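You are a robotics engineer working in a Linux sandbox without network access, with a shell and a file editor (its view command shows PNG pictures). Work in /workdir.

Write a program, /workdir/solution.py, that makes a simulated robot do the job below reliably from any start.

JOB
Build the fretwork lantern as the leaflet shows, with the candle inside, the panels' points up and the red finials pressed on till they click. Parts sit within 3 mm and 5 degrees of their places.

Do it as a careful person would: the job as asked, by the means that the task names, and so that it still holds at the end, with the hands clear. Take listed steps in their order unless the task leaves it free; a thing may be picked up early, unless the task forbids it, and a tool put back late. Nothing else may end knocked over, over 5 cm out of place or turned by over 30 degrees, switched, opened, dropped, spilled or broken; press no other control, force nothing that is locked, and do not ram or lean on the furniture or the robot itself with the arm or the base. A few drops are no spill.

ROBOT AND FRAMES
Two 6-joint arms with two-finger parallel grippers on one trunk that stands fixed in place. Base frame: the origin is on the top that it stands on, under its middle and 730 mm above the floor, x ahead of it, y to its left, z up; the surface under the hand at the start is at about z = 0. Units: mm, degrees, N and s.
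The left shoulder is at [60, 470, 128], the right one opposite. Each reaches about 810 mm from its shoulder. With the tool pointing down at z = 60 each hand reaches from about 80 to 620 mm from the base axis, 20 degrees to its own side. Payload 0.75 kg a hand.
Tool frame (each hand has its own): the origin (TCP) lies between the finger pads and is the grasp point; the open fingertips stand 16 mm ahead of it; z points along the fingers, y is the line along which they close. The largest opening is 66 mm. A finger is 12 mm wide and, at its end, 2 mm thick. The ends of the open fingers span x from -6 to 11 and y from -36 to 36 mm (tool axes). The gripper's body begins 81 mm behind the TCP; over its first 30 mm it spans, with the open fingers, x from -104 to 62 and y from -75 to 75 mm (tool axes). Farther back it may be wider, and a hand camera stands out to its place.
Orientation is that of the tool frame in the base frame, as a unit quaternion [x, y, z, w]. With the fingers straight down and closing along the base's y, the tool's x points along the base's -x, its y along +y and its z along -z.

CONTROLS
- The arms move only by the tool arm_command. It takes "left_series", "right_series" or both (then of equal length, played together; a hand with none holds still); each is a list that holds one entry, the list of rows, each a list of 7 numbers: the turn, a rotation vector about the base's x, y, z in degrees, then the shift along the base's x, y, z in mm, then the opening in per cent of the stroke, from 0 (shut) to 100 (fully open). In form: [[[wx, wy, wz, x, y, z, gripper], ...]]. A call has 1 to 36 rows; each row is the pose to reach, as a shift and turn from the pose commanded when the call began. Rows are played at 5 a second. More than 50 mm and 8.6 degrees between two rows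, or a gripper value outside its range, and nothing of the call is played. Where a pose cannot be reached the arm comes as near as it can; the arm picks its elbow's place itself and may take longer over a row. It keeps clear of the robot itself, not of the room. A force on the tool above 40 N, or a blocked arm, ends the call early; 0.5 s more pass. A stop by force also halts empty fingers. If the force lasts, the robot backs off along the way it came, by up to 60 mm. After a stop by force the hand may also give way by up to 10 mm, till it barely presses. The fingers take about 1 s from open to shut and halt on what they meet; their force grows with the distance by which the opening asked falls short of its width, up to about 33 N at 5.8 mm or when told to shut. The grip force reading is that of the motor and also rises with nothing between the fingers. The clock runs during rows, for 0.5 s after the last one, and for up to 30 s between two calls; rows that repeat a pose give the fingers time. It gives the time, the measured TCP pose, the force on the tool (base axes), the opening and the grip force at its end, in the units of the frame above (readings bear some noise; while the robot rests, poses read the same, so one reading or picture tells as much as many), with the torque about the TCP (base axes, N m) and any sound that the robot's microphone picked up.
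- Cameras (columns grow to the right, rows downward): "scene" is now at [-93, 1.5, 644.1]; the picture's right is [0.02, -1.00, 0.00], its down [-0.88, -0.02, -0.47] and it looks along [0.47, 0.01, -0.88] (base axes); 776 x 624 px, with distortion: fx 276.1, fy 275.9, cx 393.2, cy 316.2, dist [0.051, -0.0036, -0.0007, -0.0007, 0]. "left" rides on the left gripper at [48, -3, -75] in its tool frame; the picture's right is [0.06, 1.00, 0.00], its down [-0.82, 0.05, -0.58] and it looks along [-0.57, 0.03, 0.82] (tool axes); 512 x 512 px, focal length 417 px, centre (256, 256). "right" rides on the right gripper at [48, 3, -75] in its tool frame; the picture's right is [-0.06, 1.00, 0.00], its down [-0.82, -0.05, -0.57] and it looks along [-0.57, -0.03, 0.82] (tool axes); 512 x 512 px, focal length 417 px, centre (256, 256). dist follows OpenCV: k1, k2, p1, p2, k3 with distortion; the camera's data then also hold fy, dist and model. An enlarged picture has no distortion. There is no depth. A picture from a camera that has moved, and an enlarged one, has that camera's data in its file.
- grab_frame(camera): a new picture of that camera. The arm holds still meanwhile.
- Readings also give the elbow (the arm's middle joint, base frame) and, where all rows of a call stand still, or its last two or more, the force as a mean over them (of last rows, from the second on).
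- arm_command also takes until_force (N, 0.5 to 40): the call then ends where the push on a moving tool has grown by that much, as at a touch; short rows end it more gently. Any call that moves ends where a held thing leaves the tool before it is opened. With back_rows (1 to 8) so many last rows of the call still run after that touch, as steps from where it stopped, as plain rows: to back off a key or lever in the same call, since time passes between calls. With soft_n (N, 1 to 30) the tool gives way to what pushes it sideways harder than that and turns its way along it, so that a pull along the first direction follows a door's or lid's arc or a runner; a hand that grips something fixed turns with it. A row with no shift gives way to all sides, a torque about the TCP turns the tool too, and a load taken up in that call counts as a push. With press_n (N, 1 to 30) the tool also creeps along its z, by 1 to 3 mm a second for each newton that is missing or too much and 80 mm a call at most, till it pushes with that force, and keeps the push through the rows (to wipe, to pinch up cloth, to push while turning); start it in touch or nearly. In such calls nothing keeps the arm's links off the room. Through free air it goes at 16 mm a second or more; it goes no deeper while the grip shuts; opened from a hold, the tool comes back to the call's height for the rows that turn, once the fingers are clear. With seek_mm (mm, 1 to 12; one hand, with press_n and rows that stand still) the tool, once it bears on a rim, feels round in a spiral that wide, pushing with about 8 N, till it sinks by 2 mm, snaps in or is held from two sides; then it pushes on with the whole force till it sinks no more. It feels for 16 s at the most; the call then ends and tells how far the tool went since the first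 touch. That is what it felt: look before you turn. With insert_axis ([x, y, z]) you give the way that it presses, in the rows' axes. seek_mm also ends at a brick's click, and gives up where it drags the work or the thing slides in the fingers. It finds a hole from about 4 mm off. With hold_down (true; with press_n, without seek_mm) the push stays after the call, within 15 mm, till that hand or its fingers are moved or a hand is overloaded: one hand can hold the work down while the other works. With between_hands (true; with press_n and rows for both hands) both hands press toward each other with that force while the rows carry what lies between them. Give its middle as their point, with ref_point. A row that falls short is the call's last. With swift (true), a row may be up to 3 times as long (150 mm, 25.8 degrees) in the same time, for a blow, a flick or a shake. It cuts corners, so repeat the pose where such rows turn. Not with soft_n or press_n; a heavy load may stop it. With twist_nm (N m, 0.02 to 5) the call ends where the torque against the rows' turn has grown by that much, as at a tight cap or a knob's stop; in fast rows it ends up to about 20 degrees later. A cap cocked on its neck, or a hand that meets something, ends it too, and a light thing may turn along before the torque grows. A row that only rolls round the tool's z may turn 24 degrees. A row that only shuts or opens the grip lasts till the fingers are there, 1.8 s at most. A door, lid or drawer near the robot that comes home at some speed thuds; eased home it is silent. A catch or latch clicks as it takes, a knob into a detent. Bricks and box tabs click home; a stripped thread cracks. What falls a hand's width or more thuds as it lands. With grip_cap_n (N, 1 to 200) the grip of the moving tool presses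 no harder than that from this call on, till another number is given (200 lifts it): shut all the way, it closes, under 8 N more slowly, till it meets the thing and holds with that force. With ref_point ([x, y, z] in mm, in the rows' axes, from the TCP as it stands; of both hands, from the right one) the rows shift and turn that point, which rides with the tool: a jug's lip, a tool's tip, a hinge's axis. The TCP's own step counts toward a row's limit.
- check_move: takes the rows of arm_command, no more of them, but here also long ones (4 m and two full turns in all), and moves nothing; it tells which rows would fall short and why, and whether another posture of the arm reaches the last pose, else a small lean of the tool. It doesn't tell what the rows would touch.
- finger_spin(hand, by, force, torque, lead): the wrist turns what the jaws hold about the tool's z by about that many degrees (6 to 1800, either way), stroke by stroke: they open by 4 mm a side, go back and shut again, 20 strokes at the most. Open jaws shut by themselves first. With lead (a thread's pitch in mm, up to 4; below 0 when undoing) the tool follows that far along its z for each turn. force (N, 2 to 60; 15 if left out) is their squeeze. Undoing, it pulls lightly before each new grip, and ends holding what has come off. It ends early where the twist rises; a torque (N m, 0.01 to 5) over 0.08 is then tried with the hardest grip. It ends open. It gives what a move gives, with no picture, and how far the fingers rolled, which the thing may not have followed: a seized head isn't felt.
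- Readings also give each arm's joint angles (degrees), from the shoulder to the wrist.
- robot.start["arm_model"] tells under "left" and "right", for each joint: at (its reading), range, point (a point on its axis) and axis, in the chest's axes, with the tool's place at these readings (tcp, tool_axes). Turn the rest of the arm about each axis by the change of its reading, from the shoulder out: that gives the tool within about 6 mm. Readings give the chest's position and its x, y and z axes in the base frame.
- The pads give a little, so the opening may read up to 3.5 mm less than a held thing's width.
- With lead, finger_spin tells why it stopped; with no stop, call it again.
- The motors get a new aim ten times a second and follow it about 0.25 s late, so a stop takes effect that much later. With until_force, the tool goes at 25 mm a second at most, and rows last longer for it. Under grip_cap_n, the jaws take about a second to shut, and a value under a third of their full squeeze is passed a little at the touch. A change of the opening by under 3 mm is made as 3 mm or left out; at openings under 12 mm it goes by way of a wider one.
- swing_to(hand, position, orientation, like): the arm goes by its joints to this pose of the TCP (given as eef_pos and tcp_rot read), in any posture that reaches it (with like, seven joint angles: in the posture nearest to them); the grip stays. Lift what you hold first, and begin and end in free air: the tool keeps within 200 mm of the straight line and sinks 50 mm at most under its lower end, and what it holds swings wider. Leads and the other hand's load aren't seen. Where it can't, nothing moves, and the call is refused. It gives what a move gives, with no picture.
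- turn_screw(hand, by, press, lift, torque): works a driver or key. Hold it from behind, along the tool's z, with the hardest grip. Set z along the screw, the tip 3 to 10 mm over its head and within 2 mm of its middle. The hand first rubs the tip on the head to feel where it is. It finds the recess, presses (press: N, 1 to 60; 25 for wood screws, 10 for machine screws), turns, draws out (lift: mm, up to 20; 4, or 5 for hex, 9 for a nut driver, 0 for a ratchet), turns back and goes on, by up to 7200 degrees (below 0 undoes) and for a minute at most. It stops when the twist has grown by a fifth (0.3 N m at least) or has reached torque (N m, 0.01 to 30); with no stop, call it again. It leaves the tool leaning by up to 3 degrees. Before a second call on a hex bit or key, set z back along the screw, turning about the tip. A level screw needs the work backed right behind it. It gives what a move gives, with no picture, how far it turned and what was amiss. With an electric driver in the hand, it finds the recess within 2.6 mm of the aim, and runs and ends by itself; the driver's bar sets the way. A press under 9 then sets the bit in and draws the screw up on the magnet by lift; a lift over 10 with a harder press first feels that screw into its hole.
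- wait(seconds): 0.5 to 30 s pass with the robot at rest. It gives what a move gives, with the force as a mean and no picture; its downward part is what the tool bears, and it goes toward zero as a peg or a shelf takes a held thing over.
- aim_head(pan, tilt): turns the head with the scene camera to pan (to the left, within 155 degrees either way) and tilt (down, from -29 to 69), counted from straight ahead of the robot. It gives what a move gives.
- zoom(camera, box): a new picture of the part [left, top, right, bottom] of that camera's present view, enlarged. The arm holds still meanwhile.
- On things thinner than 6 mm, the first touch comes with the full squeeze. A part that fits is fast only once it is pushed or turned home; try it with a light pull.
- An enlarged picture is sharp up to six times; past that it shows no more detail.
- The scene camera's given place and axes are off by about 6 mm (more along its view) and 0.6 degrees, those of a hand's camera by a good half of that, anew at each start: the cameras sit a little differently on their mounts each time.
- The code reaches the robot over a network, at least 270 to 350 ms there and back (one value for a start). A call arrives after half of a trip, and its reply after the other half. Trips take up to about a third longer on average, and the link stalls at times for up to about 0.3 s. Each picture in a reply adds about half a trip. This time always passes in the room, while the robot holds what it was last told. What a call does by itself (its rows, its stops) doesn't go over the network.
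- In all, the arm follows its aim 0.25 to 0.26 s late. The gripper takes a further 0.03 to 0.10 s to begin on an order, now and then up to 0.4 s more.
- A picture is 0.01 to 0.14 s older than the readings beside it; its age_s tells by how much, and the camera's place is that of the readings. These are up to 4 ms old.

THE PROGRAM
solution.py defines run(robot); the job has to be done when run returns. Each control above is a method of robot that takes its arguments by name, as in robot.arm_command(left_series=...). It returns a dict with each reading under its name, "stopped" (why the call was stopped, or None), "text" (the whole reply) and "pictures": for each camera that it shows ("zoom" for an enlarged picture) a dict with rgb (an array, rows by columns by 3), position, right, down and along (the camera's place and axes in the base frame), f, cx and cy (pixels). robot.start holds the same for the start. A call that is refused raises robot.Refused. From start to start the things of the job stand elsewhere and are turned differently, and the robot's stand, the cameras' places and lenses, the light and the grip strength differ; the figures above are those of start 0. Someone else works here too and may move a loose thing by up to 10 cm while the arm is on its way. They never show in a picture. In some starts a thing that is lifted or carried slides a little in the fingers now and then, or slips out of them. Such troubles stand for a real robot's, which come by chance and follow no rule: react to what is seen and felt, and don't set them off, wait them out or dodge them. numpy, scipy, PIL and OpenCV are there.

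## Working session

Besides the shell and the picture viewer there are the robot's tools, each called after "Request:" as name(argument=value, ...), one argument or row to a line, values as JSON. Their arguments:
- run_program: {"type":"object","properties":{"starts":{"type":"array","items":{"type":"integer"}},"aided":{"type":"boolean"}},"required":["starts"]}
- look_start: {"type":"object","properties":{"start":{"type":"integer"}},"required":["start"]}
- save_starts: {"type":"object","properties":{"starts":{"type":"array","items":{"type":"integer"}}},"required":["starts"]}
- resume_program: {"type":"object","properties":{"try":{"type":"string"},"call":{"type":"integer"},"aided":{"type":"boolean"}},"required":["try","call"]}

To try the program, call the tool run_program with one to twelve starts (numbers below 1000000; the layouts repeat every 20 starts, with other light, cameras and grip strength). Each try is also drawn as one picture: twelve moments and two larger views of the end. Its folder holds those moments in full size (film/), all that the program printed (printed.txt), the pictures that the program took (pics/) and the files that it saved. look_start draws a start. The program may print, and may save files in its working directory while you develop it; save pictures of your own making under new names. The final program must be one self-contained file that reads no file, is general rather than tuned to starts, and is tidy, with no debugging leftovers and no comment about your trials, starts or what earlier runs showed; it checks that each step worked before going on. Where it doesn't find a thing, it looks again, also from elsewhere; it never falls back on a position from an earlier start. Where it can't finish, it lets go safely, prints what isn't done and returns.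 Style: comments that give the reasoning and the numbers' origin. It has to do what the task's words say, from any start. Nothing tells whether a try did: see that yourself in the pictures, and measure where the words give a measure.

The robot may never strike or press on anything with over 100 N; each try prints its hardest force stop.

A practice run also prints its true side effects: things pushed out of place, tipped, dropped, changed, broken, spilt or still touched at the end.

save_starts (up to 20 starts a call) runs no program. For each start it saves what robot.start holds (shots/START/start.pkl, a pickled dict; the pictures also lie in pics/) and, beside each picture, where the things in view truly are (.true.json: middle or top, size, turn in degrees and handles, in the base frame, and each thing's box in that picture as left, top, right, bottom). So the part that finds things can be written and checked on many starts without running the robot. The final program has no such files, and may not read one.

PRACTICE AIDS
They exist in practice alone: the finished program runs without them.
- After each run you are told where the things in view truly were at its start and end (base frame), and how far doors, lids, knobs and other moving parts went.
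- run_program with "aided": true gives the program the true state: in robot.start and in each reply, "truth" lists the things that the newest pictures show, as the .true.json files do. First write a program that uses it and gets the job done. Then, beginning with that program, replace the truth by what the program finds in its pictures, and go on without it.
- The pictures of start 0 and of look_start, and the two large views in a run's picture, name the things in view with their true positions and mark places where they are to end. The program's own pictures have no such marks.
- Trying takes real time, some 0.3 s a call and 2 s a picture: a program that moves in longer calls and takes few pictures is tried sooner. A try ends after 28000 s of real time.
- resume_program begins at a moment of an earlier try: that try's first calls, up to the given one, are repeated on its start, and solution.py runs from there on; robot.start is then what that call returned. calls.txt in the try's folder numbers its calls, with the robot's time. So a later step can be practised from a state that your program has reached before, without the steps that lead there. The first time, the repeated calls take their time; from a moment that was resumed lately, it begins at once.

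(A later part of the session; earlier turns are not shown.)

```bash
cd /workdir && cat src/j_job.py
```

```text
# ----------------------------------------------------------------------------
# The job.
# ----------------------------------------------------------------------------
class Job(Table):
    GUIDES = {CANDLE: CUP, PANEL: POST, ROOF: POST, FINIAL: ROOF, COWL: ROOF}       # what each kind goes into
    RELAY = 4.0         # the price of setting a part down and taking it anew
    ELBOW_ROOM = 135.0  # loose parts nearer to the lantern's axis can't be taken once it stands

    def __init__(self, robot):
        super().__init__(robot)
        self.site, self.placed = None, False

    # -- where to build --
    @staticmethod
    def rise(kind):
        """How far above its seat a part is clear of the lantern."""
        return kind.entry + (PIN if kind is PANEL else 0) + 10

    def lift(self, thing):
        if self.built() and apart(thing.pose, self.foot.pose) < FOOT.radius and thing.pose[2, 3] > 12:
            return self.rise(thing.kind)
        return 28 if thing.rest.rack else 12

    @staticmethod
    def gaps(points, solids):
        """The room round each of these points."""
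        flat = points.reshape(-1, 3)
        return np.min([solid.distance(apply(inv(T), flat)) for solid, T in solids], axis=0).reshape(points.shape[:-1])

    def choose_site(self):
        """The place for the foot at which the arms can best bring every part to its seat."""
        sites = [frame([x, y, 0], rot_z(a)) for x in range(130, 350, 15) for y in range(-150, 200, 15) for a in range(0, 90, 15)]
        sites = np.array([self.foot.pose] + sites)
        small = [thing for thing in self.loose() if thing.kind.round]
        rim = np.array([(x, y, 10, 1) for x in range(-64, 65, 16) for y in range(-64, 65, 16)])
        room = self.gaps((rim @ sites.transpose(0, 2, 1))[..., :3], self.solids(but=small + [self.foot])).min(axis=1)
        room[0] = 30.0
        sites, price = sites[room > 8], np.maximum(25 - room[room > 8], 0) / 10
        price[1:] += self.RELAY / 2
        for thing in small:
            price += self.RELAY / 2 * np.array([self.in_the_way(thing, site) for site in sites])
        for kind in (POST, PANEL, ROOF, FINIAL, COWL, CUP):
            sources = [handling(self.arms, kind, [thing.pose], self.lift(thing))[0] for thing in self.loose(kind)]
            for seat in kind.seats if sources else []:
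                there = handling(self.arms, kind, sites @ seat, self.rise(kind))
                relayed = there.min(axis=1) + (self.RELAY / 2 if kind.standing else np.inf)
                direct = [(there + here - here.min()).min(axis=1) if np.isfinite(here.min()) else relayed for here in sources]
                price += np.minimum(direct, relayed).mean(axis=0) * (1.0 if kind.standing is None else 0.5)
            sites, price = (k[np.argsort(price)[:300]] for k in (sites, price))
        # The head should see every panel's face, not its edge.
        sight = np.degrees(np.arctan2(*(sites[:, :2, 3] - self.head.eye[:2]).T[::-1]))
        price += np.maximum(25 - np.abs(wrap([yaw_of(site) for site in sites] - sight, 90)), 0) / 10
        self.site = sites[price.argmin()]
        log('site', brief(self.site), round(price.min(), 1), 'foot', brief(self.foot.pose))  # dev

    def in_the_way(self, thing, site):
        if thing.kind in (CUP, CANDLE):         # these are taken while the foot is still bare
            return np.abs(apply(inv(site), thing.pose[:3, 3])[:2]).max() < 64 + thing.kind.radius + 14
        return apart(thing.pose, site) < self.ELBOW_ROOM + thing.kind.radius

    # -- bringing parts --
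    def plan(self, thing, goals, rise, holds=None):
        return make_plan(self.ready, self.solids(but=[thing]), thing, self.lift(thing), goals, rise, holds)

    def free_spots(self, thing):
        """Poses in which a thing can stand out of the lantern's way, each with a price for being cramped or far."""
        kind, site = thing.kind, self.foot.pose if self.built() else self.site
        spots = np.array([frame([x, y, 0], rot_z(a)) for x in range(110, 440, 20) for y in range(-340, 341, 20)
                          for a in ([0] if kind.round else [0, 30, 60])])
        room = self.gaps(spots[:, :3, 3] + 10 * UP, self.solids(but=[thing])) - kind.radius
        free = (room > 15) & ((thing is self.foot) | (lengths(spots[:, :3, 3] - site[:3, 3]) > self.ELBOW_ROOM + kind.radius + 10))
        spots = spots[free]
        return spots, np.maximum(50 - room[free], 0) / 15 + lengths(spots[:, :3, 3] - thing.pose[:3, 3]) / 400

    def plan_relay(self, thing, goals, rise):
        """A plan that stands a thing on a free spot from which it can be brought to one of goals,
        at the cost of both moves."""
        kind = thing.kind
        if kind.standing is None:
            return None
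        spots, price = self.free_spots(thing)
        there = handling(self.ready, kind, spots, 12)
        price += (there + handling(self.ready, kind, [thing.pose], self.lift(thing))).min(axis=1)
        price += (handling(self.arms, kind, spots, 12) + handling(self.arms, kind, goals, rise).min(axis=0)).min(axis=1)
        best = None
        for k in np.argsort(price)[:5]:
            first = np.isfinite(price[k]) and self.plan(thing, [spots[k]], 12)
            second = first and make_plan(self.arms, self.solids(but=[thing]), Thing(kind, spots[k], kind.standing), 12, goals, rise)
            if second:
                first.cost += second.cost + self.RELAY
                best = first if best is None or first.cost < best.cost else best
        return best

    def plan_righting(self, thing, goals, rise):
        """For a thing that has tumbled: a plan to let go of it so nearly upright that it stands,
        or else lying so that it can be brought to one of goals. One grasp turns it by 100 degrees at the most."""
        kind = thing.kind
        spots, price = self.free_spots(thing)
        price += handling(self.ready, kind, spots, 12).min(axis=1)
        price += np.maximum(90 - self.gaps(spots[:, :3, 3] + 10 * UP, self.solids(but=[thing])), 0) / 20
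        spots, holds = spots[np.argsort(price)[:60:10]], kind.holds + steep_holds(kind)
        for tilt in [*filter(kind.rights_itself, (0, 15, 30, 45)), 90]:
            poses = np.array([spot @ frame(R=rot_z(yaw)) @ kind.tipped(tilt) @ frame(R=rot_z(roll)) for spot in spots
                              for yaw in range(0, 360, 30) for roll in (QUARTERS if kind is POST else [0])])
            if tilt == 90:
                onward = (handling(self.arms, kind, poses, 12) + handling(self.arms, kind, goals, rise).min(axis=0)).min(axis=1)
                poses = poses[onward < onward.min() + 1]
            plan = len(poses) and self.plan(thing, poses, 12, holds)
            if plan:
                return plan
        return None

    def fetch(self, things, goals, rise):
        """Takes one of the things in a grasp that serves for one of goals, by way of a free spot if need be."""
        for thing in things:
            if not thing.sure:
                self.examine(thing)
        for _ in range(7):
            direct = min(filter(None, (self.plan(thing, goals, rise) for thing in things)), key=lambda p: p.cost, default=None)
            plans = [direct] if direct else []
            if not direct or direct.cost > 2 * self.RELAY:
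                plans += filter(None, (self.plan_relay(thing, goals, rise) for thing in things))
            if not plans:
                plans += filter(None, (self.plan_righting(thing, goals, rise) for thing in things if thing.tumbled))
            if not plans:
                raise Trouble(f"neither arm can bring the {things[0].kind.name} to its place")
            plan = min(plans, key=lambda p: p.cost)
            log(plan.thing.kind.name, 'direct' if plan is direct else 'RELAY', plan.arm.name, round(plan.cost, 1), 'lean', round(180 - tilt_of(plan.grasp)), brief(plan.thing.pose @ plan.turn), brief(plan.goal))  # dev
            if self.take(plan, self.lift(plan.thing)):
                if plan is direct:
                    return plan.arm
                self.set_down(plan.arm, plan.goal)
        raise Trouble(f"the {things[0].kind.name} can't be got hold of")

    def station(self, arm, goals, rise):
        """Of the held part's poses at goals, the best one for the way that it is held now."""
        kind = arm.load.kind
        goal = best_station(Room(arm, self.solids(), kind.opening), kind, goals, inv(arm.hold), rise, held=True)[1]
        if goal is None:
            raise Trouble(f"the {kind.name} can't be put in its place as it is held")
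        return goal

    def clear_site(self):
        for _ in range(12):
            thing = next((t for t in self.loose() if t.kind.round and self.in_the_way(t, self.site)), None)
            plan = thing and self.plan_relay(thing, [shifted(self.site @ seat, thing.kind.proud * UP) for seat in thing.kind.seats], self.rise(thing.kind))
            if not plan:
                return
            log(thing.kind.name, 'ASIDE', plan.arm.name, round(plan.cost, 1), 'lean', round(180 - tilt_of(plan.grasp)), brief(plan.thing.pose @ plan.turn), brief(plan.goal))  # dev
            if self.take(plan, self.lift(thing)):
                self.set_down(plan.arm, plan.goal)

    def on_site(self, within):
        """Whether the foot is within so many millimetres, and as many degrees, of its site."""
        turn = wrap(yaw_of(self.foot.pose) - yaw_of(self.site), 90)
        return apart(self.foot.pose, self.site) < within and abs(turn) < within and tilt_of(self.foot.pose) < 4

    def place_foot(self):
        """Clears the site and brings the foot there; and again if someone moves the foot while it is bare."""
        self.needed(FOOT)
        if self.built() or self.placed and self.on_site(20):
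            return
        if self.busy and self.busy.load is not self.foot:
            self.put_back(self.busy)
        if not self.busy:
            self.clear_site()
        if self.busy or not self.on_site(6):
            arm = self.busy or self.fetch([self.foot], [self.site], 12)
            self.set_down(arm, self.station(arm, [self.site], 12))
        self.calibrate_all()
        self.hunt_all()
        self.placed = True

    # -- putting parts in --
    def guides(self, kind, place):
        return [g for g in self.built(self.GUIDES.get(kind, FOOT)) if apart(g.place, place) < 70]

    def watch(self, arm, kind, place):
        """Pictures from the hand and from the head, which tell how the lantern stands.
        What is left of each camera's error is taken out by fitting the lantern in its picture."""
        parts = [part for part in self.built() if KIT.index(part.kind) < KIT.index(kind) and not part.kind.round]
        lantern, others = self.lantern(parts), self.solids(but=[self.foot] + parts)
        views = [arm.look(), self.head_shot(apply(self.foot.pose @ place, 0.5 * kind.entry * UP))]
        if arm.load:
            arm.load.pose = arm.carried
            others += arm.load.solids()
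        fit = fit_pose(views[1:], lantern, self.foot.pose, [1.5, 1.5, 0.03, 0.02, 0.02, 1.0], others, tries=500)
        if fit.support > 0.6 and fit.count > 40:
            self.put(self.foot, upright(shifted(fit.pose, -fit.pose[2, 3] * UP)))
        fits = [fit_pose([view], lantern, self.foot.pose, [0.7, 0.7, 0.5, 0.1, 0.1, 0.15], others, tries=400) for view in views]
        found = [(view, fit) for view, fit in zip(views, fits) if fit.support > 0.55 and fit.count > 20]
        if not found:
            raise Trouble("the lantern isn't where it was")
        for view, fit in found:
            view.correct(self.foot.pose @ inv(fit.pose))
        return views

    def mouth(self, views, kind, place):
        """A part's pose as it first touches its place, allowing for how the parts that guide it stand just now."""
        T, guides = shifted(place, kind.entry * UP), self.guides(kind, place)
        if guides:
            points = np.array([[*(g.place if g.kind is POST else T)[:2, 3], T[2, 3]] for g in guides])
            moved = []
            for guide, point in zip(guides, points):
                fit = self.fit(views, guide, [guide.pose], [0.4, 0.4, 0.1, 0.4, 0.4, 0.1 if guide.kind.round else 0.8])
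                seat = inv(self.foot.pose) @ fit.pose if fit.support > 0.7 else guide.seat
                moved.append(apply(seat @ inv(guide.place), point) - point)
            levers = points - T[:3, 3]
            turn = np.cross(levers, moved)[:, 2].sum() / ((levers ** 2).sum() + 1.0)
            T = nudged(T, np.r_[np.mean(moved, axis=0)[:2], 0, 0, 0, np.degrees(turn)])
            log('      guides', np.array(moved)[:, :2].ravel())  # dev
        return self.foot.pose @ T

    def enter(self, arm, place, turn):
        """Gets the held part's tips into their holes. The arm lands within about half a millimetre of its aim, which
        is all the play there is, so it touches down lightly, looks, and tries again with the miss taken out.
        Returns where the arm's readings put the part, less where it is seen."""
        thing, kind = arm.load, arm.load.kind
        middle, bias, planned = kind.tips.mean(axis=0), None, arm.hold
        for attempt in range(16):
            views = self.watch(arm, kind, place)
            self.see_load(arm, views, 0.5)
            if norm(difference(arm.hold, planned)[3:]) > 8:
                raise Trouble(f"the {kind.name} has swung round in the fingers")
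            mouth = self.mouth(views, kind, place) @ turn
            offset = apply(arm.carried, middle) - apply(thing.pose, middle)
            miss = apply(thing.pose, kind.tips) - apply(mouth, kind.tips)
            log('   try', attempt, 'miss', miss.mean(axis=0), round(miss[:, 2].max(), 1), 'turn', difference(thing.pose, mouth)[3:], 'F', arm.reply[arm.name + '_wrist_force'], 'reg', offset)  # dev
            if attempt == 0:
                bias = offset
            elif miss[:, 2].max() < -2.0:
                return offset
            else:
                bias = bias - 0.4 * np.clip(miss.mean(axis=0), -1.5, 1.5) * (1, 1, 0)
                arm.slide(shifted(arm.tool, 4 * UP), pace=3, free=False)
            T = shifted(mouth, bias) @ inv(arm.hold)
            if attempt == 0 and kind is PANEL:          # there are only 2 mm between its ends and the pins
                arm.settle(shifted(T, (PIN + 6) * UP), apply(arm.hold, middle), within=1.0, tries=2)
            arm.slide(shifted(T, 5 * UP), pace=4)
            arm.settle(shifted(T, 5 * UP), apply(arm.hold, middle), within=0.7, tries=2)
            for push in (4.5, 7.5, 10.5):       # the joints may also stick short of their aim, with nothing touched
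                arm.slide(shifted(T, -push * UP), pace=1.5, free=False)
                if arm.tool[2, 3] - T[2, 3] < -2.8 or arm.pressure > 1.5:
                    break
        raise Trouble(f"the {kind.name} won't go into its place")

    def lower(self, arm, place, goal):
        """Lowers the part to the goal in stages, each checked, and leans on it with 5 to 10 N if it sticks.
        The soft arm presses with about 0.7 N for each millimetre by which its aim lies beyond."""
        thing, kind = arm.load, arm.load.kind
        for stage in np.r_[np.arange(arm.carried[2, 3] - goal[2, 3] - 14, 10, -28), 0]:
            near = stage + (4.0 if stage else 2.0 + kind.proud)
            for push in (0.0 if stage else 3.0, 8.0, 14.0):
                arm.slide(shifted(goal, (stage - push) * UP) @ inv(arm.hold), pace=3, free=False)
                log('   lower', round(stage), push, difference(arm.carried, goal), arm.reply[arm.name + '_wrist_force'])  # dev
                if arm.carried[2, 3] - goal[2, 3] < near:
                    break
                self.see_load(arm, self.watch(arm, kind, place), 0.5)       # it may only have slid in the fingers
                log('   looked', round(thing.pose[2, 3] - place[2, 3], 1))  # dev
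                if thing.pose[2, 3] - place[2, 3] < near:
                    break
            else:
                if stage or thing.pose[2, 3] - place[2, 3] > 0.3 * kind.entry:      # else it will drop home by itself
                    raise Trouble(f"the {kind.name} sticks on its way in")

    def bring(self, kind, place):
        """Fetches a part, lowers it into its place and lets go of it."""
        goals, rise = [shifted(self.foot.pose @ place, kind.proud * UP)], self.rise(kind) - kind.proud
        arm = self.busy or self.fetch(self.needed(kind), goals, rise)
        thing, goal = arm.load, self.station(arm, goals, rise)
        turn = inv(goals[0]) @ goal
        self.go(arm, arm.joints_for(shifted(goal, rise * UP) @ inv(arm.hold)))
        arm.snapped = False
        offset = self.enter(arm, place, turn)
        self.lower(arm, place, shifted(self.foot.pose @ place @ turn, offset))
        thing.place = thing.seat = place
        thing.done = kind is FINIAL and arm.snapped
        self.leave(arm)
        return thing

    def sits(self, thing):
        """Looks whether a part sits in its place: in the hand's and the head's picture together,
        or else in either alone, since the two may disagree by a millimetre."""
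        kind, place = thing.kind, thing.place
        views = self.watch(min(self.arms, key=lambda arm: apart(arm.tool, self.foot.pose)), kind, place)
        middle, sigma = kind.core.mean(axis=0), [1.0, 1.0, 1.0, 0.7, 0.7, 0.1 if kind.round else 1.0]
        for some, enough in ((views, 0.8), (views[1:], 0.7), (views[:1], 0.7)):
            fit = self.fit(some, thing, [shifted(self.foot.pose @ place, kind.proud * UP)], sigma)
            seat = inv(self.foot.pose) @ fit.pose
            log('   left at', round(fit.support, 2), fit.count, difference(seat, place), len(some))  # dev
            if (fit.support > enough and fit.count > 25 and tilt_of(seat) < 4
                    and norm(apply(seat, middle) - apply(place, middle)) < 3.0 + kind.proud):
                thing.pose, thing.seat = fit.pose, seat
                return True
        return False

    def press_on(self, finial):
        """Presses a finial on with the end of the shut fingers, since it would slide in their grip.
        It clicks at 10 to 20 N."""
        ways = []
        for arm, lean in itertools.product(self.ready, (0, 10, -10, 20, -20, 30, -30)):
            R, point = pointing(0, lean), TIP + (5.5 * np.sign(lean), 0, 0)         # the end's lowest point
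            touch = frame(FINIAL_HEIGHT * UP - R @ point, R)
            room = Room(arm, self.solids(but=[finial]), 0.0)
            price, pose = best_station(room, FINIAL, [upright(finial.pose)], touch, 15)
            if pose is not None:
                ways.append((price + (lean / 10) ** 2 + apart(arm.tool, pose) / 200, arm, point, pose @ touch))
        if not ways:
            raise Trouble("neither arm can press on the finial")
        _, arm, point, T = min(ways, key=lambda way: way[0])
        self.use(arm)
        self.go(arm, arm.joints_for(shifted(T, 15 * UP)), opening=0.0)
        arm.snapped = False
        arm.slide(shifted(T, 5 * UP), pace=4)
        arm.settle(shifted(T, 5 * UP), point, within=1.0, tries=3)
        arm.slide(T, pace=2, free=False)
        for force in range(9, 37, 3):
            arm.bear(arm.readings(T), point, force)
            log('   press', arm.name, force, apply(arm.tool, point) - apply(T, point), difference(arm.tool, T)[3:], arm.reply[arm.name + '_wrist_force'])  # dev
            if arm.snapped or arm.pressure > 27:      # the robot stops at 40 N
                break
        finial.done = arm.snapped
        arm.bear(arm.readings(T), point, 0)
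        arm.draw_back(20)
        if not finial.done:
            raise Trouble("the finial didn't click")

    def install(self, kind, place):
        """Fills a place; tried again, it goes on from where it got to."""
        self.place_foot()
        thing = next((part for part in self.built(kind) if np.allclose(part.place, place)), None)
        thing = thing or self.bring(kind, place)
        if not thing.done and not self.sits(thing):
            self.use(None)          # the hand may have been in the head's way
            if not self.sits(thing):
                thing.pose = self.fit([self.head_shot(thing.pose[:3, 3])], thing, [thing.pose], [2, 2, 5, 3, 3, 2], 2500).pose
                thing.seat = thing.place = None
                raise Trouble(f"the {kind.name} doesn't sit in its place")
        if kind is FINIAL and not thing.done:
            self.press_on(thing)
        thing.done = True

    # -- when things go wrong --
    def put_back(self, arm):
        """Stands the held thing on a free spot, or lowers it into the rack that it came from, and lets go."""
        thing, kind = arm.load, arm.load.kind
        if not thing.rest.rack:
            spots, price = self.free_spots(thing)
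            goals = spots[np.argsort(price)[:40]] @ kind.tipped(0)
            goal = best_station(Room(arm, self.solids(), kind.opening), kind, goals, inv(arm.hold), 12, held=True)[1]
            return self.set_down(arm, thing.home if goal is None else goal)
        home = self.station(arm, [thing.home], 28)
        self.go(arm, arm.joints_for(shifted(home, 30 * UP) @ inv(arm.hold)))
        for aside in ((0, 0), (0, 0), (1.5, 0), (-1.5, 0), (0, 1), (0, -1), (3, 0), (-3, 0)):
            self.see_load(arm, [arm.look()], 0.5)
            above = shifted(home @ frame([*aside, 0]), 24 * UP) @ inv(arm.hold)
            arm.settle(above, apply(arm.hold, kind.tips.mean(axis=0)), within=0.7, tries=3)
            arm.slide(shifted(above, -27 * UP), pace=3, free=False)
            if arm.carried[2, 3] - home[2, 3] < 6:
                return self.leave(arm)
            arm.slide(above, pace=4, free=False)
        raise Trouble(f"the {kind.name} won't go back into its rack")

    def recover(self):
        """Takes stock: what the fingers still hold, and where everything else is."""
        for arm in self.arms:
            arm.relax()
            if arm.load and arm.opening < min(0.4 * arm.load.kind.width, 3.0):
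                self.forget(arm.load)
                arm.load = arm.hold = None
            if not arm.load and arm.asked == 0:
                arm.grip(min(arm.opening + 14, Arm.STROKE))
                arm.draw_back(BACK_OFF)
        self.locate()

    def insist(self, step, *arguments):
        """Tries a step till it works, eight times at the most. Returns whether it did.
        A part that has failed twice in one grasp is put back, to be taken anew."""
        for attempt in range(8):
            try:
                if attempt:
                    self.recover()
                if self.busy and attempt % 2 == 0:
                    self.put_back(self.busy)
                step(*arguments)
                checkpoint(self, step.__name__ + str(len(self.built())))  # dev
                return True
            except Trouble as trouble:
                print(f"Trouble: {trouble}.")
                log('TROUBLE', trouble)  # dev
        return False

    # -- the whole of it --
    def find_foot(self):
        self.survey()
        self.needed(FOOT)
        self.calibrate_all()

    def find_kit(self):
        self.survey()
        self.hunt_all()
        self.choose_site()

    def unfilled(self, kind):
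        filled = [part.place for part in self.built(kind) if part.done]
        return [place for place in kind.seats if not any(np.allclose(place, other) for other in filled)]

    def build(self):
        for step in (self.find_foot, self.find_kit, self.place_foot):
            if step.__name__ in self.__dict__.setdefault('steps', []): continue  # dev
            self.steps.append(step.__name__)  # dev
            if not self.insist(step):
                return
        for kind in KIT[1:]:
            for place in self.unfilled(kind):
                if not self.insist(self.install, kind, place):
                    return

    def lay_down(self, arm):
        """Lowers the held thing to a free spot of the table, just as it hangs, and lets go."""
        spots, price = self.free_spots(arm.load)
        hanging = frame(R=arm.carried[:3, :3])
        hanging[2, 3] = -apply(hanging, arm.load.kind.cloud)[:, 2].min()
        goal = self.station(arm, spots[np.argsort(price)[:60]] @ hanging, 12)
        self.go(arm, arm.joints_for(shifted(goal, 12 * UP) @ inv(arm.hold)))
        arm.slide(shifted(goal, -2 * UP) @ inv(arm.hold), pace=3, free=False)
        self.leave(arm)

    def finish(self):
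        """Empties the hands and takes them clear."""
        for step in (self.put_back, self.lay_down, self.use):
            try:
                if self.busy or step == self.use:
                    step(self.busy)
            except Trouble as trouble:
                print(f"Trouble: {trouble}.")
        left = [f"{kind.name} ({len(self.unfilled(kind))})" for kind in KIT[1:] if self.unfilled(kind)]
        print("Not yet built in: " + ", ".join(left) if left else "The lantern is built.")


def run(robot):
    job = Job(robot)
    try:
        job.build()
    finally:
        job.finish()
```

```bash
cd /workdir && cat src/e_arm.py src/h_plan.py
```

```text
# ----------------------------------------------------------------------------
# An arm. Its joints read up to five degrees off and stick within a dead band, so every move
# is worked out in joint angles, corrected for both, and only then turned into rows.
# ----------------------------------------------------------------------------
class Trouble(Exception):
    """A step that didn't work out, in words."""


def wedge(*levels):
    """A finger's piece through (z, x from, x to, y from, y to), y counted outwards from the fingertip's face."""
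    return Solid([(x, y, z) for z, x0, x1, y0, y1 in levels for x in (x0, x1) for y in (y0, y1)])


# The hand in its tool frame, measured in pictures from the other hand's camera.
FINGER = [wedge((16.3, -2, 9.3, -0.3, 2.6), (-37, -23, 19.5, 2.5, 27)),
          wedge((-37, -23, 19.5, 2.5, 27), (-52, -29, 29, 3.5, 29), (-80, -20, 20, 4.5, 29))]
HAND_BODY = [box((-37, 31), (-76, 76), (-116, -78)),        # the rail
             box((20, 62), (-9, 9), (-96, -72)),            # the camera
             box((-120, -36), (-24, 24), (-144, -92)),      # a bracket on the other side
             box((-39, 30), (-36, 36), (-228, -116))]       # the wrist
PAD = np.array([3.5, 0.0, 12.0])        # where the fingers press on what they hold
TIP = np.array([3.5, 0.0, 16.3])        # the middle of the shut fingers' end


def fingers(tool, opening):
    return [(piece, tool @ np.diag([1.0, side, 1, 1]) @ frame([0, opening / 2, 0]))
            for side in (1, -1) for piece in FINGER]


class Arm:
    # Link lengths and the upper arm's crank (mm, degrees), fitted to the readings.
    UPPER, CRANK, FORE, HAND = 305.85, 11.21, 300.0, 199.7
    # Joint ranges with a margin. The waist is refused beyond -55 and 76 degrees ("would meet the
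    # robot's body"), and the wrist is kept bent, away from the posture where two of its axes line up.
    LOW = np.array([-50.0, -95.0, 24.0, -150.0, 12.0, -170.0])
    HIGH = np.array([75.0, 68.0, 165.0, 150.0, 123.0, 170.0])
    STIFFNESS = np.array([1.0, 3.3, 2.3, 0.3, 0.65, 0.2])       # N m a degree, from the readings under load
    STROKE = 66.0

    def __init__(self, robot, name):
        self.robot, self.name = robot, name
        self.side = 1 if name == "right" else -1
        self.shoulder = np.array([60.0, -470.0 * self.side, 128.1])
        self.errors = np.zeros(15)      # of the joints' zeros, the camera's mount and the base's place
        self._read(robot.start)
        self.mount = inv(self.forward(self.q)) @ View(robot.start["pictures"][name]).pose
        self.aim = self.q.copy()        # the joint angles last commanded
        self.aim_known = False
        self.asked = self.STROKE        # the opening last commanded
        self.snapped = False            # whether a snap has been heard
        self.load, self.hold = None, None       # the thing in the fingers, and its pose in the tool frame
        # A joint comes to rest at its aim, plus its droop, less its dead band in the way that it went.
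        # Both are learnt on the move, from these typical values on.
        self.droop = np.array([0.0, 0.7, 0.6, 0.0, 0.0, 0.0])
        self.band = np.array([0.33, 0.62, 0.5, 0.16, 0.13, 0.33])
        self.doubt = np.array([np.diag([b, 0.25 * b]) ** 2 for b in self.band])

    # -- kinematics --
    def links(self, q):
        """The elbow, the wrist and the tool's pose for true joint angles."""
        R = rot_z(self.side * q[0])
        elbow = self.shoulder + R @ rot_y(q[1] + self.CRANK)[:, 2] * self.UPPER
        R = R @ rot_y(q[1] + q[2])
        wrist = elbow + R[:, 2] * self.FORE
        R = R @ rot_z(self.side * q[3]) @ rot_y(q[4]) @ rot_z(self.side * q[5])
        return elbow, wrist, frame(wrist + R[:, 2] * self.HAND, R)

    def forward(self, q):
        return self.links(q)[2]

    def backward(self, T):
        """The true joint angles for a tool pose, or for many; not numbers where the arm is too short."""
        x, y, z = np.moveaxis(T[..., :3, 3] - self.HAND * T[..., :3, 2] - self.shoulder, -1, 0)
        bearing, slope, far = np.arctan2(y, x), np.arctan2(np.hypot(x, y), z), np.sqrt(x * x + y * y + z * z)
        with np.errstate(invalid="ignore"):
            upper = slope - np.arccos((self.UPPER ** 2 + far ** 2 - self.FORE ** 2) / (2 * self.UPPER * far))
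            fore = slope + np.arccos((self.FORE ** 2 + far ** 2 - self.UPPER ** 2) / (2 * self.FORE * far))
        x, y, z = np.moveaxis(T[..., :3, :3], (-2, -1), (0, 1))         # the tool's axes, turned into the forearm's
        x, y = np.cos(bearing) * x + np.sin(bearing) * y, np.cos(bearing) * y - np.sin(bearing) * x
        x, z = np.cos(fore) * x - np.sin(fore) * z, np.sin(fore) * x + np.cos(fore) * z
        q = [self.side * bearing, upper, fore - upper, self.side * np.arctan2(y[2], x[2]),
             np.arccos(np.clip(z[2], -1, 1)), self.side * np.arctan2(z[1], -z[0])]
        return np.degrees(np.stack(q, axis=-1)) + (0, -self.CRANK, self.CRANK, 0, 0, 0)

    def tool_at(self, q):
        """The tool's true pose at these readings."""
        return shifted(self.forward(q + self.errors[:6]), self.errors[12:])

    def camera_at(self, q, errors=None):
        errors = self.errors if errors is None else errors
        return shifted(self.forward(q + errors[:6]), errors[12:]) @ nudged(self.mount, errors[6:12])

    def readings(self, T):
        """The readings at which the tool truly is at T."""
        return self.backward(shifted(T, -self.errors[12:])) - self.errors[:6]

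    def allows(self, q, margin):
        return ((q > self.LOW + margin) & (q < self.HIGH - margin)).all(axis=-1)

    def joints_for(self, T, margin=0.0):
        q = self.readings(T)
        return q if self.allows(q, margin) else None

    @property
    def tool(self):
        return self.tool_at(self.q)

    @property
    def carried(self):
        """The pose of the thing in the fingers."""
        return self.tool @ self.hold

    @property
    def pressure(self):
        """How hard the tool bears down on something, in N."""
        return self.reply[self.name + "_wrist_force"][2]

    def solids(self):
        """The hand and the forearm, as something for the other arm to keep clear of."""
        elbow, wrist, _ = self.links(self.q + self.errors[:6])
        forearm = Solid([end + corner for end in (elbow, wrist) for corner in itertools.product((-40, 40), repeat=3)])
        return [(forearm, frame())] + [(piece, self.tool) for piece in HAND_BODY] + fingers(self.tool, self.opening)

    def viewpoints(self, points, near, far, rng):
        """Random postures from which the camera has one of the points in its picture, above the fingers."""
        poses = []
        for point in rng.choice(points, 1200):
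            R = pointing(rng.uniform(-180, 180), rng.uniform(-25, 45), rng.uniform(-25, 25))
            sight = unit([rng.uniform(-0.15, 0.15), -0.3, 1.0]) * rng.uniform(near, far)
            poses.append(frame(point - R @ apply(self.mount, sight), R))
        q = self.readings(np.array(poses))
        return q[self.allows(q, 3.0)]

    # -- readings --
    def _read(self, reply):
        """The joints' readings are rounded to 0.1 degrees, which is a millimetre at the tool,
        so the three large joints are taken from the tool's position."""
        self.reply = reply
        q = np.delete(np.array(reply[self.name + "_joint angles"], float), 2)
        here = self.forward(q)[:3, 3]
        J = np.array([self.forward(q + 0.1 * step)[:3, 3] - here for step in np.eye(6)[:3]]).T / 0.1
        q[:3] += np.linalg.solve(J.T @ J + np.eye(3), J.T @ (reply[self.name + "_eef_pos"] - here))
        self.q = q
        self.opening = reply[self.name + "_opening"]

    def look(self):
        view = View(self.robot.grab_frame(camera=self.name)["pictures"][self.name])
        view.q = self.q = self.backward(view.pose @ inv(self.mount))
        view.pose = self.camera_at(view.q)
        view.tool = self.tool_at(view.q)
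        view.screens = fingers(view.tool, self.opening)
        return view

    # -- moves --
    def play(self, aims):
        """Commands these joint angles, one row each."""
        for first in range(0, len(aims), 36):
            part, start = np.array(aims[first:first + 36]), self.forward(self.aim)
            share = min(100 * self.asked / self.STROKE, 100.0)
            rows = [np.r_[np.roll(difference(self.forward(a), start), 3), share].tolist() for a in part]
            try:
                self._read(self.robot.arm_command(**{self.name + "_series": [rows]}))
            except self.robot.Refused as refusal:
                self.lose_aim()
                raise Trouble(f"the {self.name} arm refused a move: {refusal}") from None
            self.aim = part[-1].copy()
            self.snapped |= "heard:" in self.reply["text"] and "snap" in self.reply["text"]
            if self.reply["stopped"] or "out of reach" in self.reply["text"]:
                self.lose_aim()
                raise Trouble(f"the {self.name} arm was stopped: {self.reply['stopped'] or 'out of reach'}")

    def lose_aim(self):
        """After a stop, the command lies somewhere near the arm."""
        self.aim, self.aim_known = self.q - self.droop, False

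    def fix_aim(self):
        """Rows count from a command that can't be read; swing_to, in free air, sets it to a known pose."""
        if not self.aim_known:
            aim = np.clip(self.q - self.droop, self.LOW, self.HIGH)
            T = self.forward(aim)
            try:
                self._read(self.robot.swing_to(hand=self.name, position=T[:3, 3].tolist(),
                                               orientation=Rotation.from_matrix(T[:3, :3]).as_quat().tolist(),
                                               like=np.insert(aim, 2, 0).tolist()))
                self.aim, self.aim_known = aim, not self.reply["stopped"]
            except self.robot.Refused:
                pass

    def follow(self, path, free=True):
        """Takes the joints through the readings in path, each aim a dead band ahead of its joint.
        After some rows of rest the aims drop back to the middle of the bands, where the joints don't creep.
        A free move touches nothing, so its end tells of droop and bands."""
        before, path = self.q, np.array(path)
        busy = np.abs(path - before).max(axis=0) > 0.1 * self.band
        way, aims = np.zeros(6), []
        for q, step in zip(path, np.diff(np.vstack([before, path]), axis=0)):
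            way = np.where(busy & (np.abs(step) > 1e-4), np.sign(step), way)
            aims.append(q - self.droop + way * self.band)
        self.play(aims + aims[-1:] * 3 + [path[-1] - self.droop])
        if free:
            travel = min(np.abs(path[-1] - before).max() / 20, 1.0)
            for j in np.flatnonzero(way):       # a Kalman step for each joint that was sent somewhere
                P = self.doubt[j] + np.diag([0.03 + 0.6 * travel, 0.01 + 0.06 * travel]) ** 2 * self.band[j] ** 2
                H = np.array([1.0, -way[j]])
                gain = P @ H / (H @ P @ H + 0.03 ** 2 + (0.12 * self.band[j]) ** 2)
                change = gain * (self.q[j] - path[-1, j])
                self.droop[j] += change[0]
                self.band[j] = np.clip(self.band[j] + change[1], 0.06, 1.2)
                self.doubt[j] = P - np.outer(gain, H @ P)

    def between(self, a, b, pace):
        """Joint angles from a to b, easing in and out, with at most pace mm a row."""
        poses = [self.forward(a + (b - a) * t) for t in np.linspace(0, 1, 9)]
        steps = np.array([difference(B, A) for A, B in zip(poses, poses[1:])])
        need = 8 * max(np.linalg.norm(steps[:, :3], axis=1).max() / pace,
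                       np.linalg.norm(steps[:, 3:], axis=1).max() / 6.5)
        speed = np.r_[0.4, np.ones(max(int(np.ceil(need - 1)), 0)), 0.45, 0.15]
        return a + (b - a) * (np.cumsum(speed) / speed.sum())[:, None]

    def slide(self, T, pace, free=True):
        """Moves the tool along the straight line to T, at pace mm a row."""
        start = self.tool
        d = difference(T, start)
        n = int(max(1, np.ceil(norm(d[:3]) / pace), np.ceil(norm(d[3:]) / 5)))
        path = self.readings(np.array([nudged(start, d * k / n) for k in range(1, n + 1)]))
        if not self.allows(path, -1.5).all():
            raise Trouble(f"the {self.name} arm can't reach that far")
        self.follow(path, free)

    def settle(self, T, point, within, tries):
        """Brings the tool to T in small steps, till the given point of it (tool frame) is that near."""
        for _ in range(tries):
            log('      settle', apply(self.tool, point) - apply(T, point), difference(self.tool, T)[3:], self.q - self.readings(T))  # dev
            if norm(apply(self.tool, point) - apply(T, point)) < within and norm(difference(self.tool, T)[3:]) < 0.6:
                return
            self.slide(T, pace=5.0)

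    def bear(self, q, point, force):
        """Presses straight down with a point of the tool that touches something at the readings q.
        Each joint is aimed beyond by what it gives under that force; a plain aim below would make the tool skid."""
        heights = [apply(self.forward(q + 0.01 * step), point)[2] for step in np.vstack([np.zeros(6), np.eye(6)])]
        levers = np.degrees((np.array(heights[1:]) - heights[0]) / 0.01) / 1000       # m
        self.follow(np.linspace(self.aim + self.droop, q - force * levers / self.STIFFNESS, 5)[1:], free=False)

    def draw_back(self, far):
        """Draws the tool back along its fingers, or as nearly so as the joints allow."""
        T = self.tool
        for way in (-T[:3, 2], unit(UP - T[:3, 2]), UP):
            if self.joints_for(shifted(T, far * way)) is not None:
                return self.slide(shifted(T, far * way), pace=8, free=False)

    def relax(self):
        """Takes the command back to where the arm is, so that it no longer presses."""
        self.play([self.q - self.droop] * 2)

    def grip(self, opening):
        self.asked = opening
        self.relax()


# ----------------------------------------------------------------------------
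# Planning: which arm takes a part and how, and by what way it gets there.
# ----------------------------------------------------------------------------
class Thing:
    """A part of the kit. Once built in, it moves with the foot: seat is its pose in the foot's frame,
    and place is what that should be. home is where it was last taken from.
    It is done once it has been seen in its place, or has clicked there.
    tried are the arms and grasps with which it has been gone for where it is.
    Unless it is sure, it may rest otherwise than it seems to."""

    def __init__(self, kind, pose, rest, sure=True):
        self.kind, self.pose, self.rest, self.sure = kind, pose, rest, sure
        self.seat = self.place = self.home = None
        self.done, self.tried = False, []

    def solids(self):
        return self.kind.shape.placed(self.pose)

    @property
    def tumbled(self):
        return tilt_of(self.pose) > 10


BACK_OFF = 45.0         # the hand looks at a part from this far back, and leaves it that way
SWEEP = np.array([8.0, 9.0, 7.5, 3.5, 4.5, 2.0])        # mm that the hand sweeps for a degree of each joint, at most
FINGER_POINTS = np.vstack([piece.surface(step) for piece, step in zip(FINGER, (4.0, 8.0))])
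BODY_POINTS = np.vstack([piece.surface(11.0) for piece in HAND_BODY])
# The head's mast, which leans back, and the arms' own bases with their plates.
STAND = [(Solid(np.vstack([ring(46, 0), ring(34, 60), ring(25, 450, (-110, 0))])), frame())] + [
    (Solid(np.vstack([ring(r, z) for r, z in profile])), frame([60, y, 0]))
    for y in (470, -470) for profile in (((118, 0), (118, 14)), ((80, 0), (80, 80), (60, 170)))]


class Room:
    """Tells how much room an arm has, with its fingers at some opening and maybe a part in them."""

    def __init__(self, arm, solids, opening, load=None, hold=None):
        self.arm = arm
        self.planes = [np.c_[s.planes[:, :3] @ T[:3, :3].T, s.planes[:, 3] - s.planes[:, :3] @ T[:3, :3].T @ T[:3, 3]]
                       for s, T in solids]
        corners = [apply(T, s.corners) for s, T in solids]
        self.low, self.high = np.array([c.min(axis=0) for c in corners]), np.array([c.max(axis=0) for c in corners])
        finger = FINGER_POINTS + (0, opening / 2, 0)
        self.points = np.vstack([finger, finger * (1, -1, 1), BODY_POINTS])
        # The fingertips are known best; farther up the hand, up to 6 mm are kept in reserve.
        self.reserve = np.clip((10 - self.points[:, 2]) / 15, 0, 6)
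        if load is not None:
            self.points = np.vstack([self.points, apply(hold, load.cloud)])
            self.reserve = np.r_[self.reserve, np.zeros(len(load.cloud))]
        self.reserve = np.r_[self.reserve, np.full(8, 45.0)]        # the forearm's half thickness

    def at(self, q, enough):
        """The least gap at these readings; any gap over enough counts as enough."""
        elbow, wrist, tool = self.arm.links(q + self.arm.errors[:6])
        points = np.vstack([apply(tool, self.points), np.linspace(wrist, 0.6 * elbow + 0.4 * wrist, 8)])
        points += self.arm.errors[12:]
        gap = min(enough, (points[:, 2] - self.reserve).min())
        low, high = points - (self.reserve + enough)[:, None], points + (self.reserve + enough)[:, None]
        for k in np.flatnonzero(((self.low < high.max(axis=0)) & (self.high > low.min(axis=0))).all(axis=1)):
            near = ((low < self.high[k]) & (high > self.low[k])).all(axis=1)
            if near.any():
                planes = self.planes[k]
                gap = min(gap, ((points[near] @ planes[:, :3].T + planes[:, 3]).max(axis=1) - self.reserve[near]).min())
        return gap

    def along(self, T, way, margin):
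        """The least gap, up to 8 mm, as the tool moves from T by way; below zero where that takes a joint
        within margin of its limit."""
        path = self.arm.readings(np.array([shifted(T, way * t) for t in np.linspace(1, 0, 2 + int(norm(way) / 12))]))
        return min(self.at(q, 8.0) for q in path) if self.arm.allows(path, margin).all() else -99.0

    def way_out(self, q, margin):
        """Joint angles from q to where the arm has margin to spare: straight up, or else back along the fingers."""
        T, least = self.arm.tool_at(q), min(self.at(q, margin), 3.0) - 1.0
        for way in (UP, -T[:3, 2], unit(UP + unit(self.arm.shoulder - T[:3, 3]))):
            path = [q]
            while path[-1] is not None and least <= (gap := self.at(path[-1], margin)) < margin:
                path.append(self.arm.joints_for(shifted(T, 10.0 * len(path) * way), margin=-1.0))
            if path[-1] is not None and gap >= margin:
                return path
        return None

    def is_clear(self, a, b, margin):
        steps = int(np.abs(b - a) @ SWEEP / max(margin, 12)) + 2
        order = sorted(np.linspace(0, 1, steps + 1)[1:-1], key=lambda t: abs(t - 0.5) * 7 % 1)
        return all(self.at(a + (b - a) * t, margin) >= 0.9 * margin for t in order)

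    def vias(self, a, b, margin):
        """Postures to pass on the way from a to b: the shortest way through a web of random ones."""
        if self.is_clear(a, b, margin):
            return [a, b]
        rng = np.random.default_rng(0)
        drawn = a + (b - a) * rng.uniform(-0.1, 1.1, (90, 1)).clip(0, 1) + rng.normal(size=(90, 6)) * (9, 10, 12, 0, 10, 0)
        drawn = np.clip(drawn - np.outer(rng.uniform(0, 1, 90), (0, 18, 0, 0, 0, 0)), Arm.LOW + 1, Arm.HIGH - 1)
        nodes = np.array([a, b] + [q for q in drawn if self.at(q, margin + 5) >= margin + 5])
        cost = lengths((nodes[:, None] - nodes[None]) * SWEEP) + 60.0
        checked = set()
        for _ in range(150):
            distance, before = dijkstra(cost, indices=1, return_predecessors=True)
            if not np.isfinite(distance[0]):
                break
            way = [0]
            while way[-1] != 1:
                way.append(before[way[-1]])
            for i, j in zip(way, way[1:]):
                if (i, j) not in checked and not self.is_clear(nodes[i], nodes[j], margin):
                    cost[i, j] = cost[j, i] = np.inf
                    break
                checked.add((i, j))
            else:
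                return list(nodes[way])
        return None

    def route(self, q):
        """Rows of joint angles from where the arm is to q: up, across and down, with as much room as can be had."""
        for margin in (24.0, 14.0, 7.0):
            up, down = self.way_out(self.arm.q, margin), self.way_out(q, margin)
            vias = self.vias(up[-1], down[-1], margin) if up and down else None
            if vias:
                across = [row for a, b in zip(vias, vias[1:]) for row in self.arm.between(a, b, pace=1.4 * margin + 2)]
                return up[1:] + across + down[-2::-1]
        raise Trouble(f"the {self.arm.name} arm has no free way there")


def strain(arm, poses, rise, margin=2.0):
    """A price on tool poses near the joints' limits, where the arm is stretched or clumsy, at the pose itself
    and rise above it. Poses with the palm within 190 mm of the arm's own base are often refused."""
    prices = []
    for T in (poses, shifted(poses, rise * UP)):
        q = arm.readings(T)
        waist, _, elbow, roll, bend, spin = np.moveaxis(q, -1, 0)
        palm = lengths(T[..., :3, 3] - 80 * T[..., :3, 2] - (arm.shoulder - 28 * UP))
        over = np.stack([waist - 68, 48 - elbow, abs(roll) - 80, 30 - bend, bend - 112, abs(spin) - 140, 195 - palm], axis=-1)
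        price = np.maximum(over, 0) ** 2 @ (1 / np.array([72, 168, 600, 144, 120, 300, 144]))
        possible = arm.allows(q, margin) & (T[..., 2, 2] < -0.45)       # flatter fingers bring the hand to the table
        prices.append(np.where(possible, price + (roll / 150) ** 2 + (spin / 250) ** 2, np.inf))
    return np.maximum(*prices)


def grasps(holds):
    """The tool's poses in a part's frame, each with its price.
    A leaning fingertip is raised so that its corner goes no lower."""
    for point, bearing, lean, price in holds:
        R, a = pointing(bearing, lean), np.radians(lean)
        yield frame(np.add(point, (4.0 * abs(np.cos(a)) + 5.5 * abs(np.sin(a))) * UP) - R @ PAD, R), price


def steep_holds(kind):
    """Further holds, from the side and from below, for a part that has tumbled: all in which the fingers miss it."""
    finger = FINGER_POINTS + (0, kind.width / 2 + 1.5, 0)
    both = np.vstack([finger, finger * (1, -1, 1)])
    holds = [((0, 0, kind.waist - 5.5), bearing, lean, 0.0) for bearing in sorted({hold[1] for hold in kind.holds})
             for lean in range(-165, 181, 15) if kind.waist and not -60 < lean < 60]
    return [hold for hold, (grasp, _) in zip(holds, grasps(holds))
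            if all(solid.distance(apply(inv(T) @ grasp, both)).min() > 0 for solid, T in kind.shape.solids)]


def turned(kind, poses):
    """For each pose, all those in which the part looks the same."""
    return np.array(poses)[:, None] @ np.array([frame(R=rot_z(a)) for a in kind.turns])


def handling(arms, kind, poses, rise):
    """The price of having a part at each of these poses, for every arm and grasp, whatever stands round it.
    The prices at both ends of a move add up to the move's."""
    poses = turned(kind, poses)
    return np.array([strain(arm, poses @ grasp, rise).min(axis=1) + price / 2
                     for arm in arms for grasp, price in grasps(kind.holds)]).T


def best_station(room, kind, poses, grasp, rise, limit=np.inf, held=False):
    """Of a part's poses, the one at which this grasp comes cheapest, and its price. The hand must be free there,
    and to move along its fingers and straight up by rise; coming near to what is under its tips costs nothing.
    A plan keeps some margin, which may be used up once the part is held: a fingertip may then touch down first."""
    poses = turned(kind, poses).reshape(-1, 4, 4)
    least, margin = (-3.0, 0.0) if held else (0.3, 2.0)
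    prices, best = strain(room.arm, poses @ grasp, rise, margin), (limit, None)
    for k in np.argsort(prices):
        if prices[k] >= best[0]:
            break
        gap = room.at(room.arm.readings(poses[k] @ grasp), 8.0)
        if gap > least:
            T = shifted(poses[k] @ grasp, 5 * UP)
            gap = min(room.along(T, -BACK_OFF * T[:3, 2], margin / 2), room.along(T, (rise - 5) * UP, margin / 2))
        if gap > least and prices[k] + (8.0 - gap) / 3 < best[0]:
            best = (prices[k] + (8.0 - gap) / 3, poses[k])
    return best


class Plan:
    """Which arm takes a thing, which turn of it is counted from, the tool's pose in that frame, and where it goes."""

    def __init__(self, thing, arm, turn, grasp, goal, cost):
        self.thing, self.arm, self.turn, self.grasp, self.goal, self.cost = thing, arm, turn, grasp, goal, cost


def make_plan(arms, solids, thing, lift, goals, rise, holds=None):
    """The cheapest way to take a thing, lift it, and lower it from rise to one of goals; None if there is none."""
    kind, best = thing.kind, Plan(thing, None, None, None, None, 99.0)
    rooms = [Room(arm, solids, kind.opening) for arm in arms]
    # A camera's error may put a thing a few millimetres into the table.
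    start = shifted(thing.pose, max(-apply(thing.pose, kind.cloud)[:, 2].min(), 0) * UP)
    for (grasp, price), room in itertools.product(grasps(holds or kind.holds), rooms):
        price += 2.0 * sum(arm is room.arm and np.allclose(grasp, other) for arm, other in thing.tried)
        here, source = best_station(room, kind, [start], grasp, lift, best.cost - price)
        if source is not None:
            there, goal = best_station(room, kind, goals, grasp, rise, best.cost - price - here)
            if goal is not None:
                best = Plan(thing, room.arm, inv(start) @ source, grasp, goal, price + here + there)
    return best if best.arm else None
```

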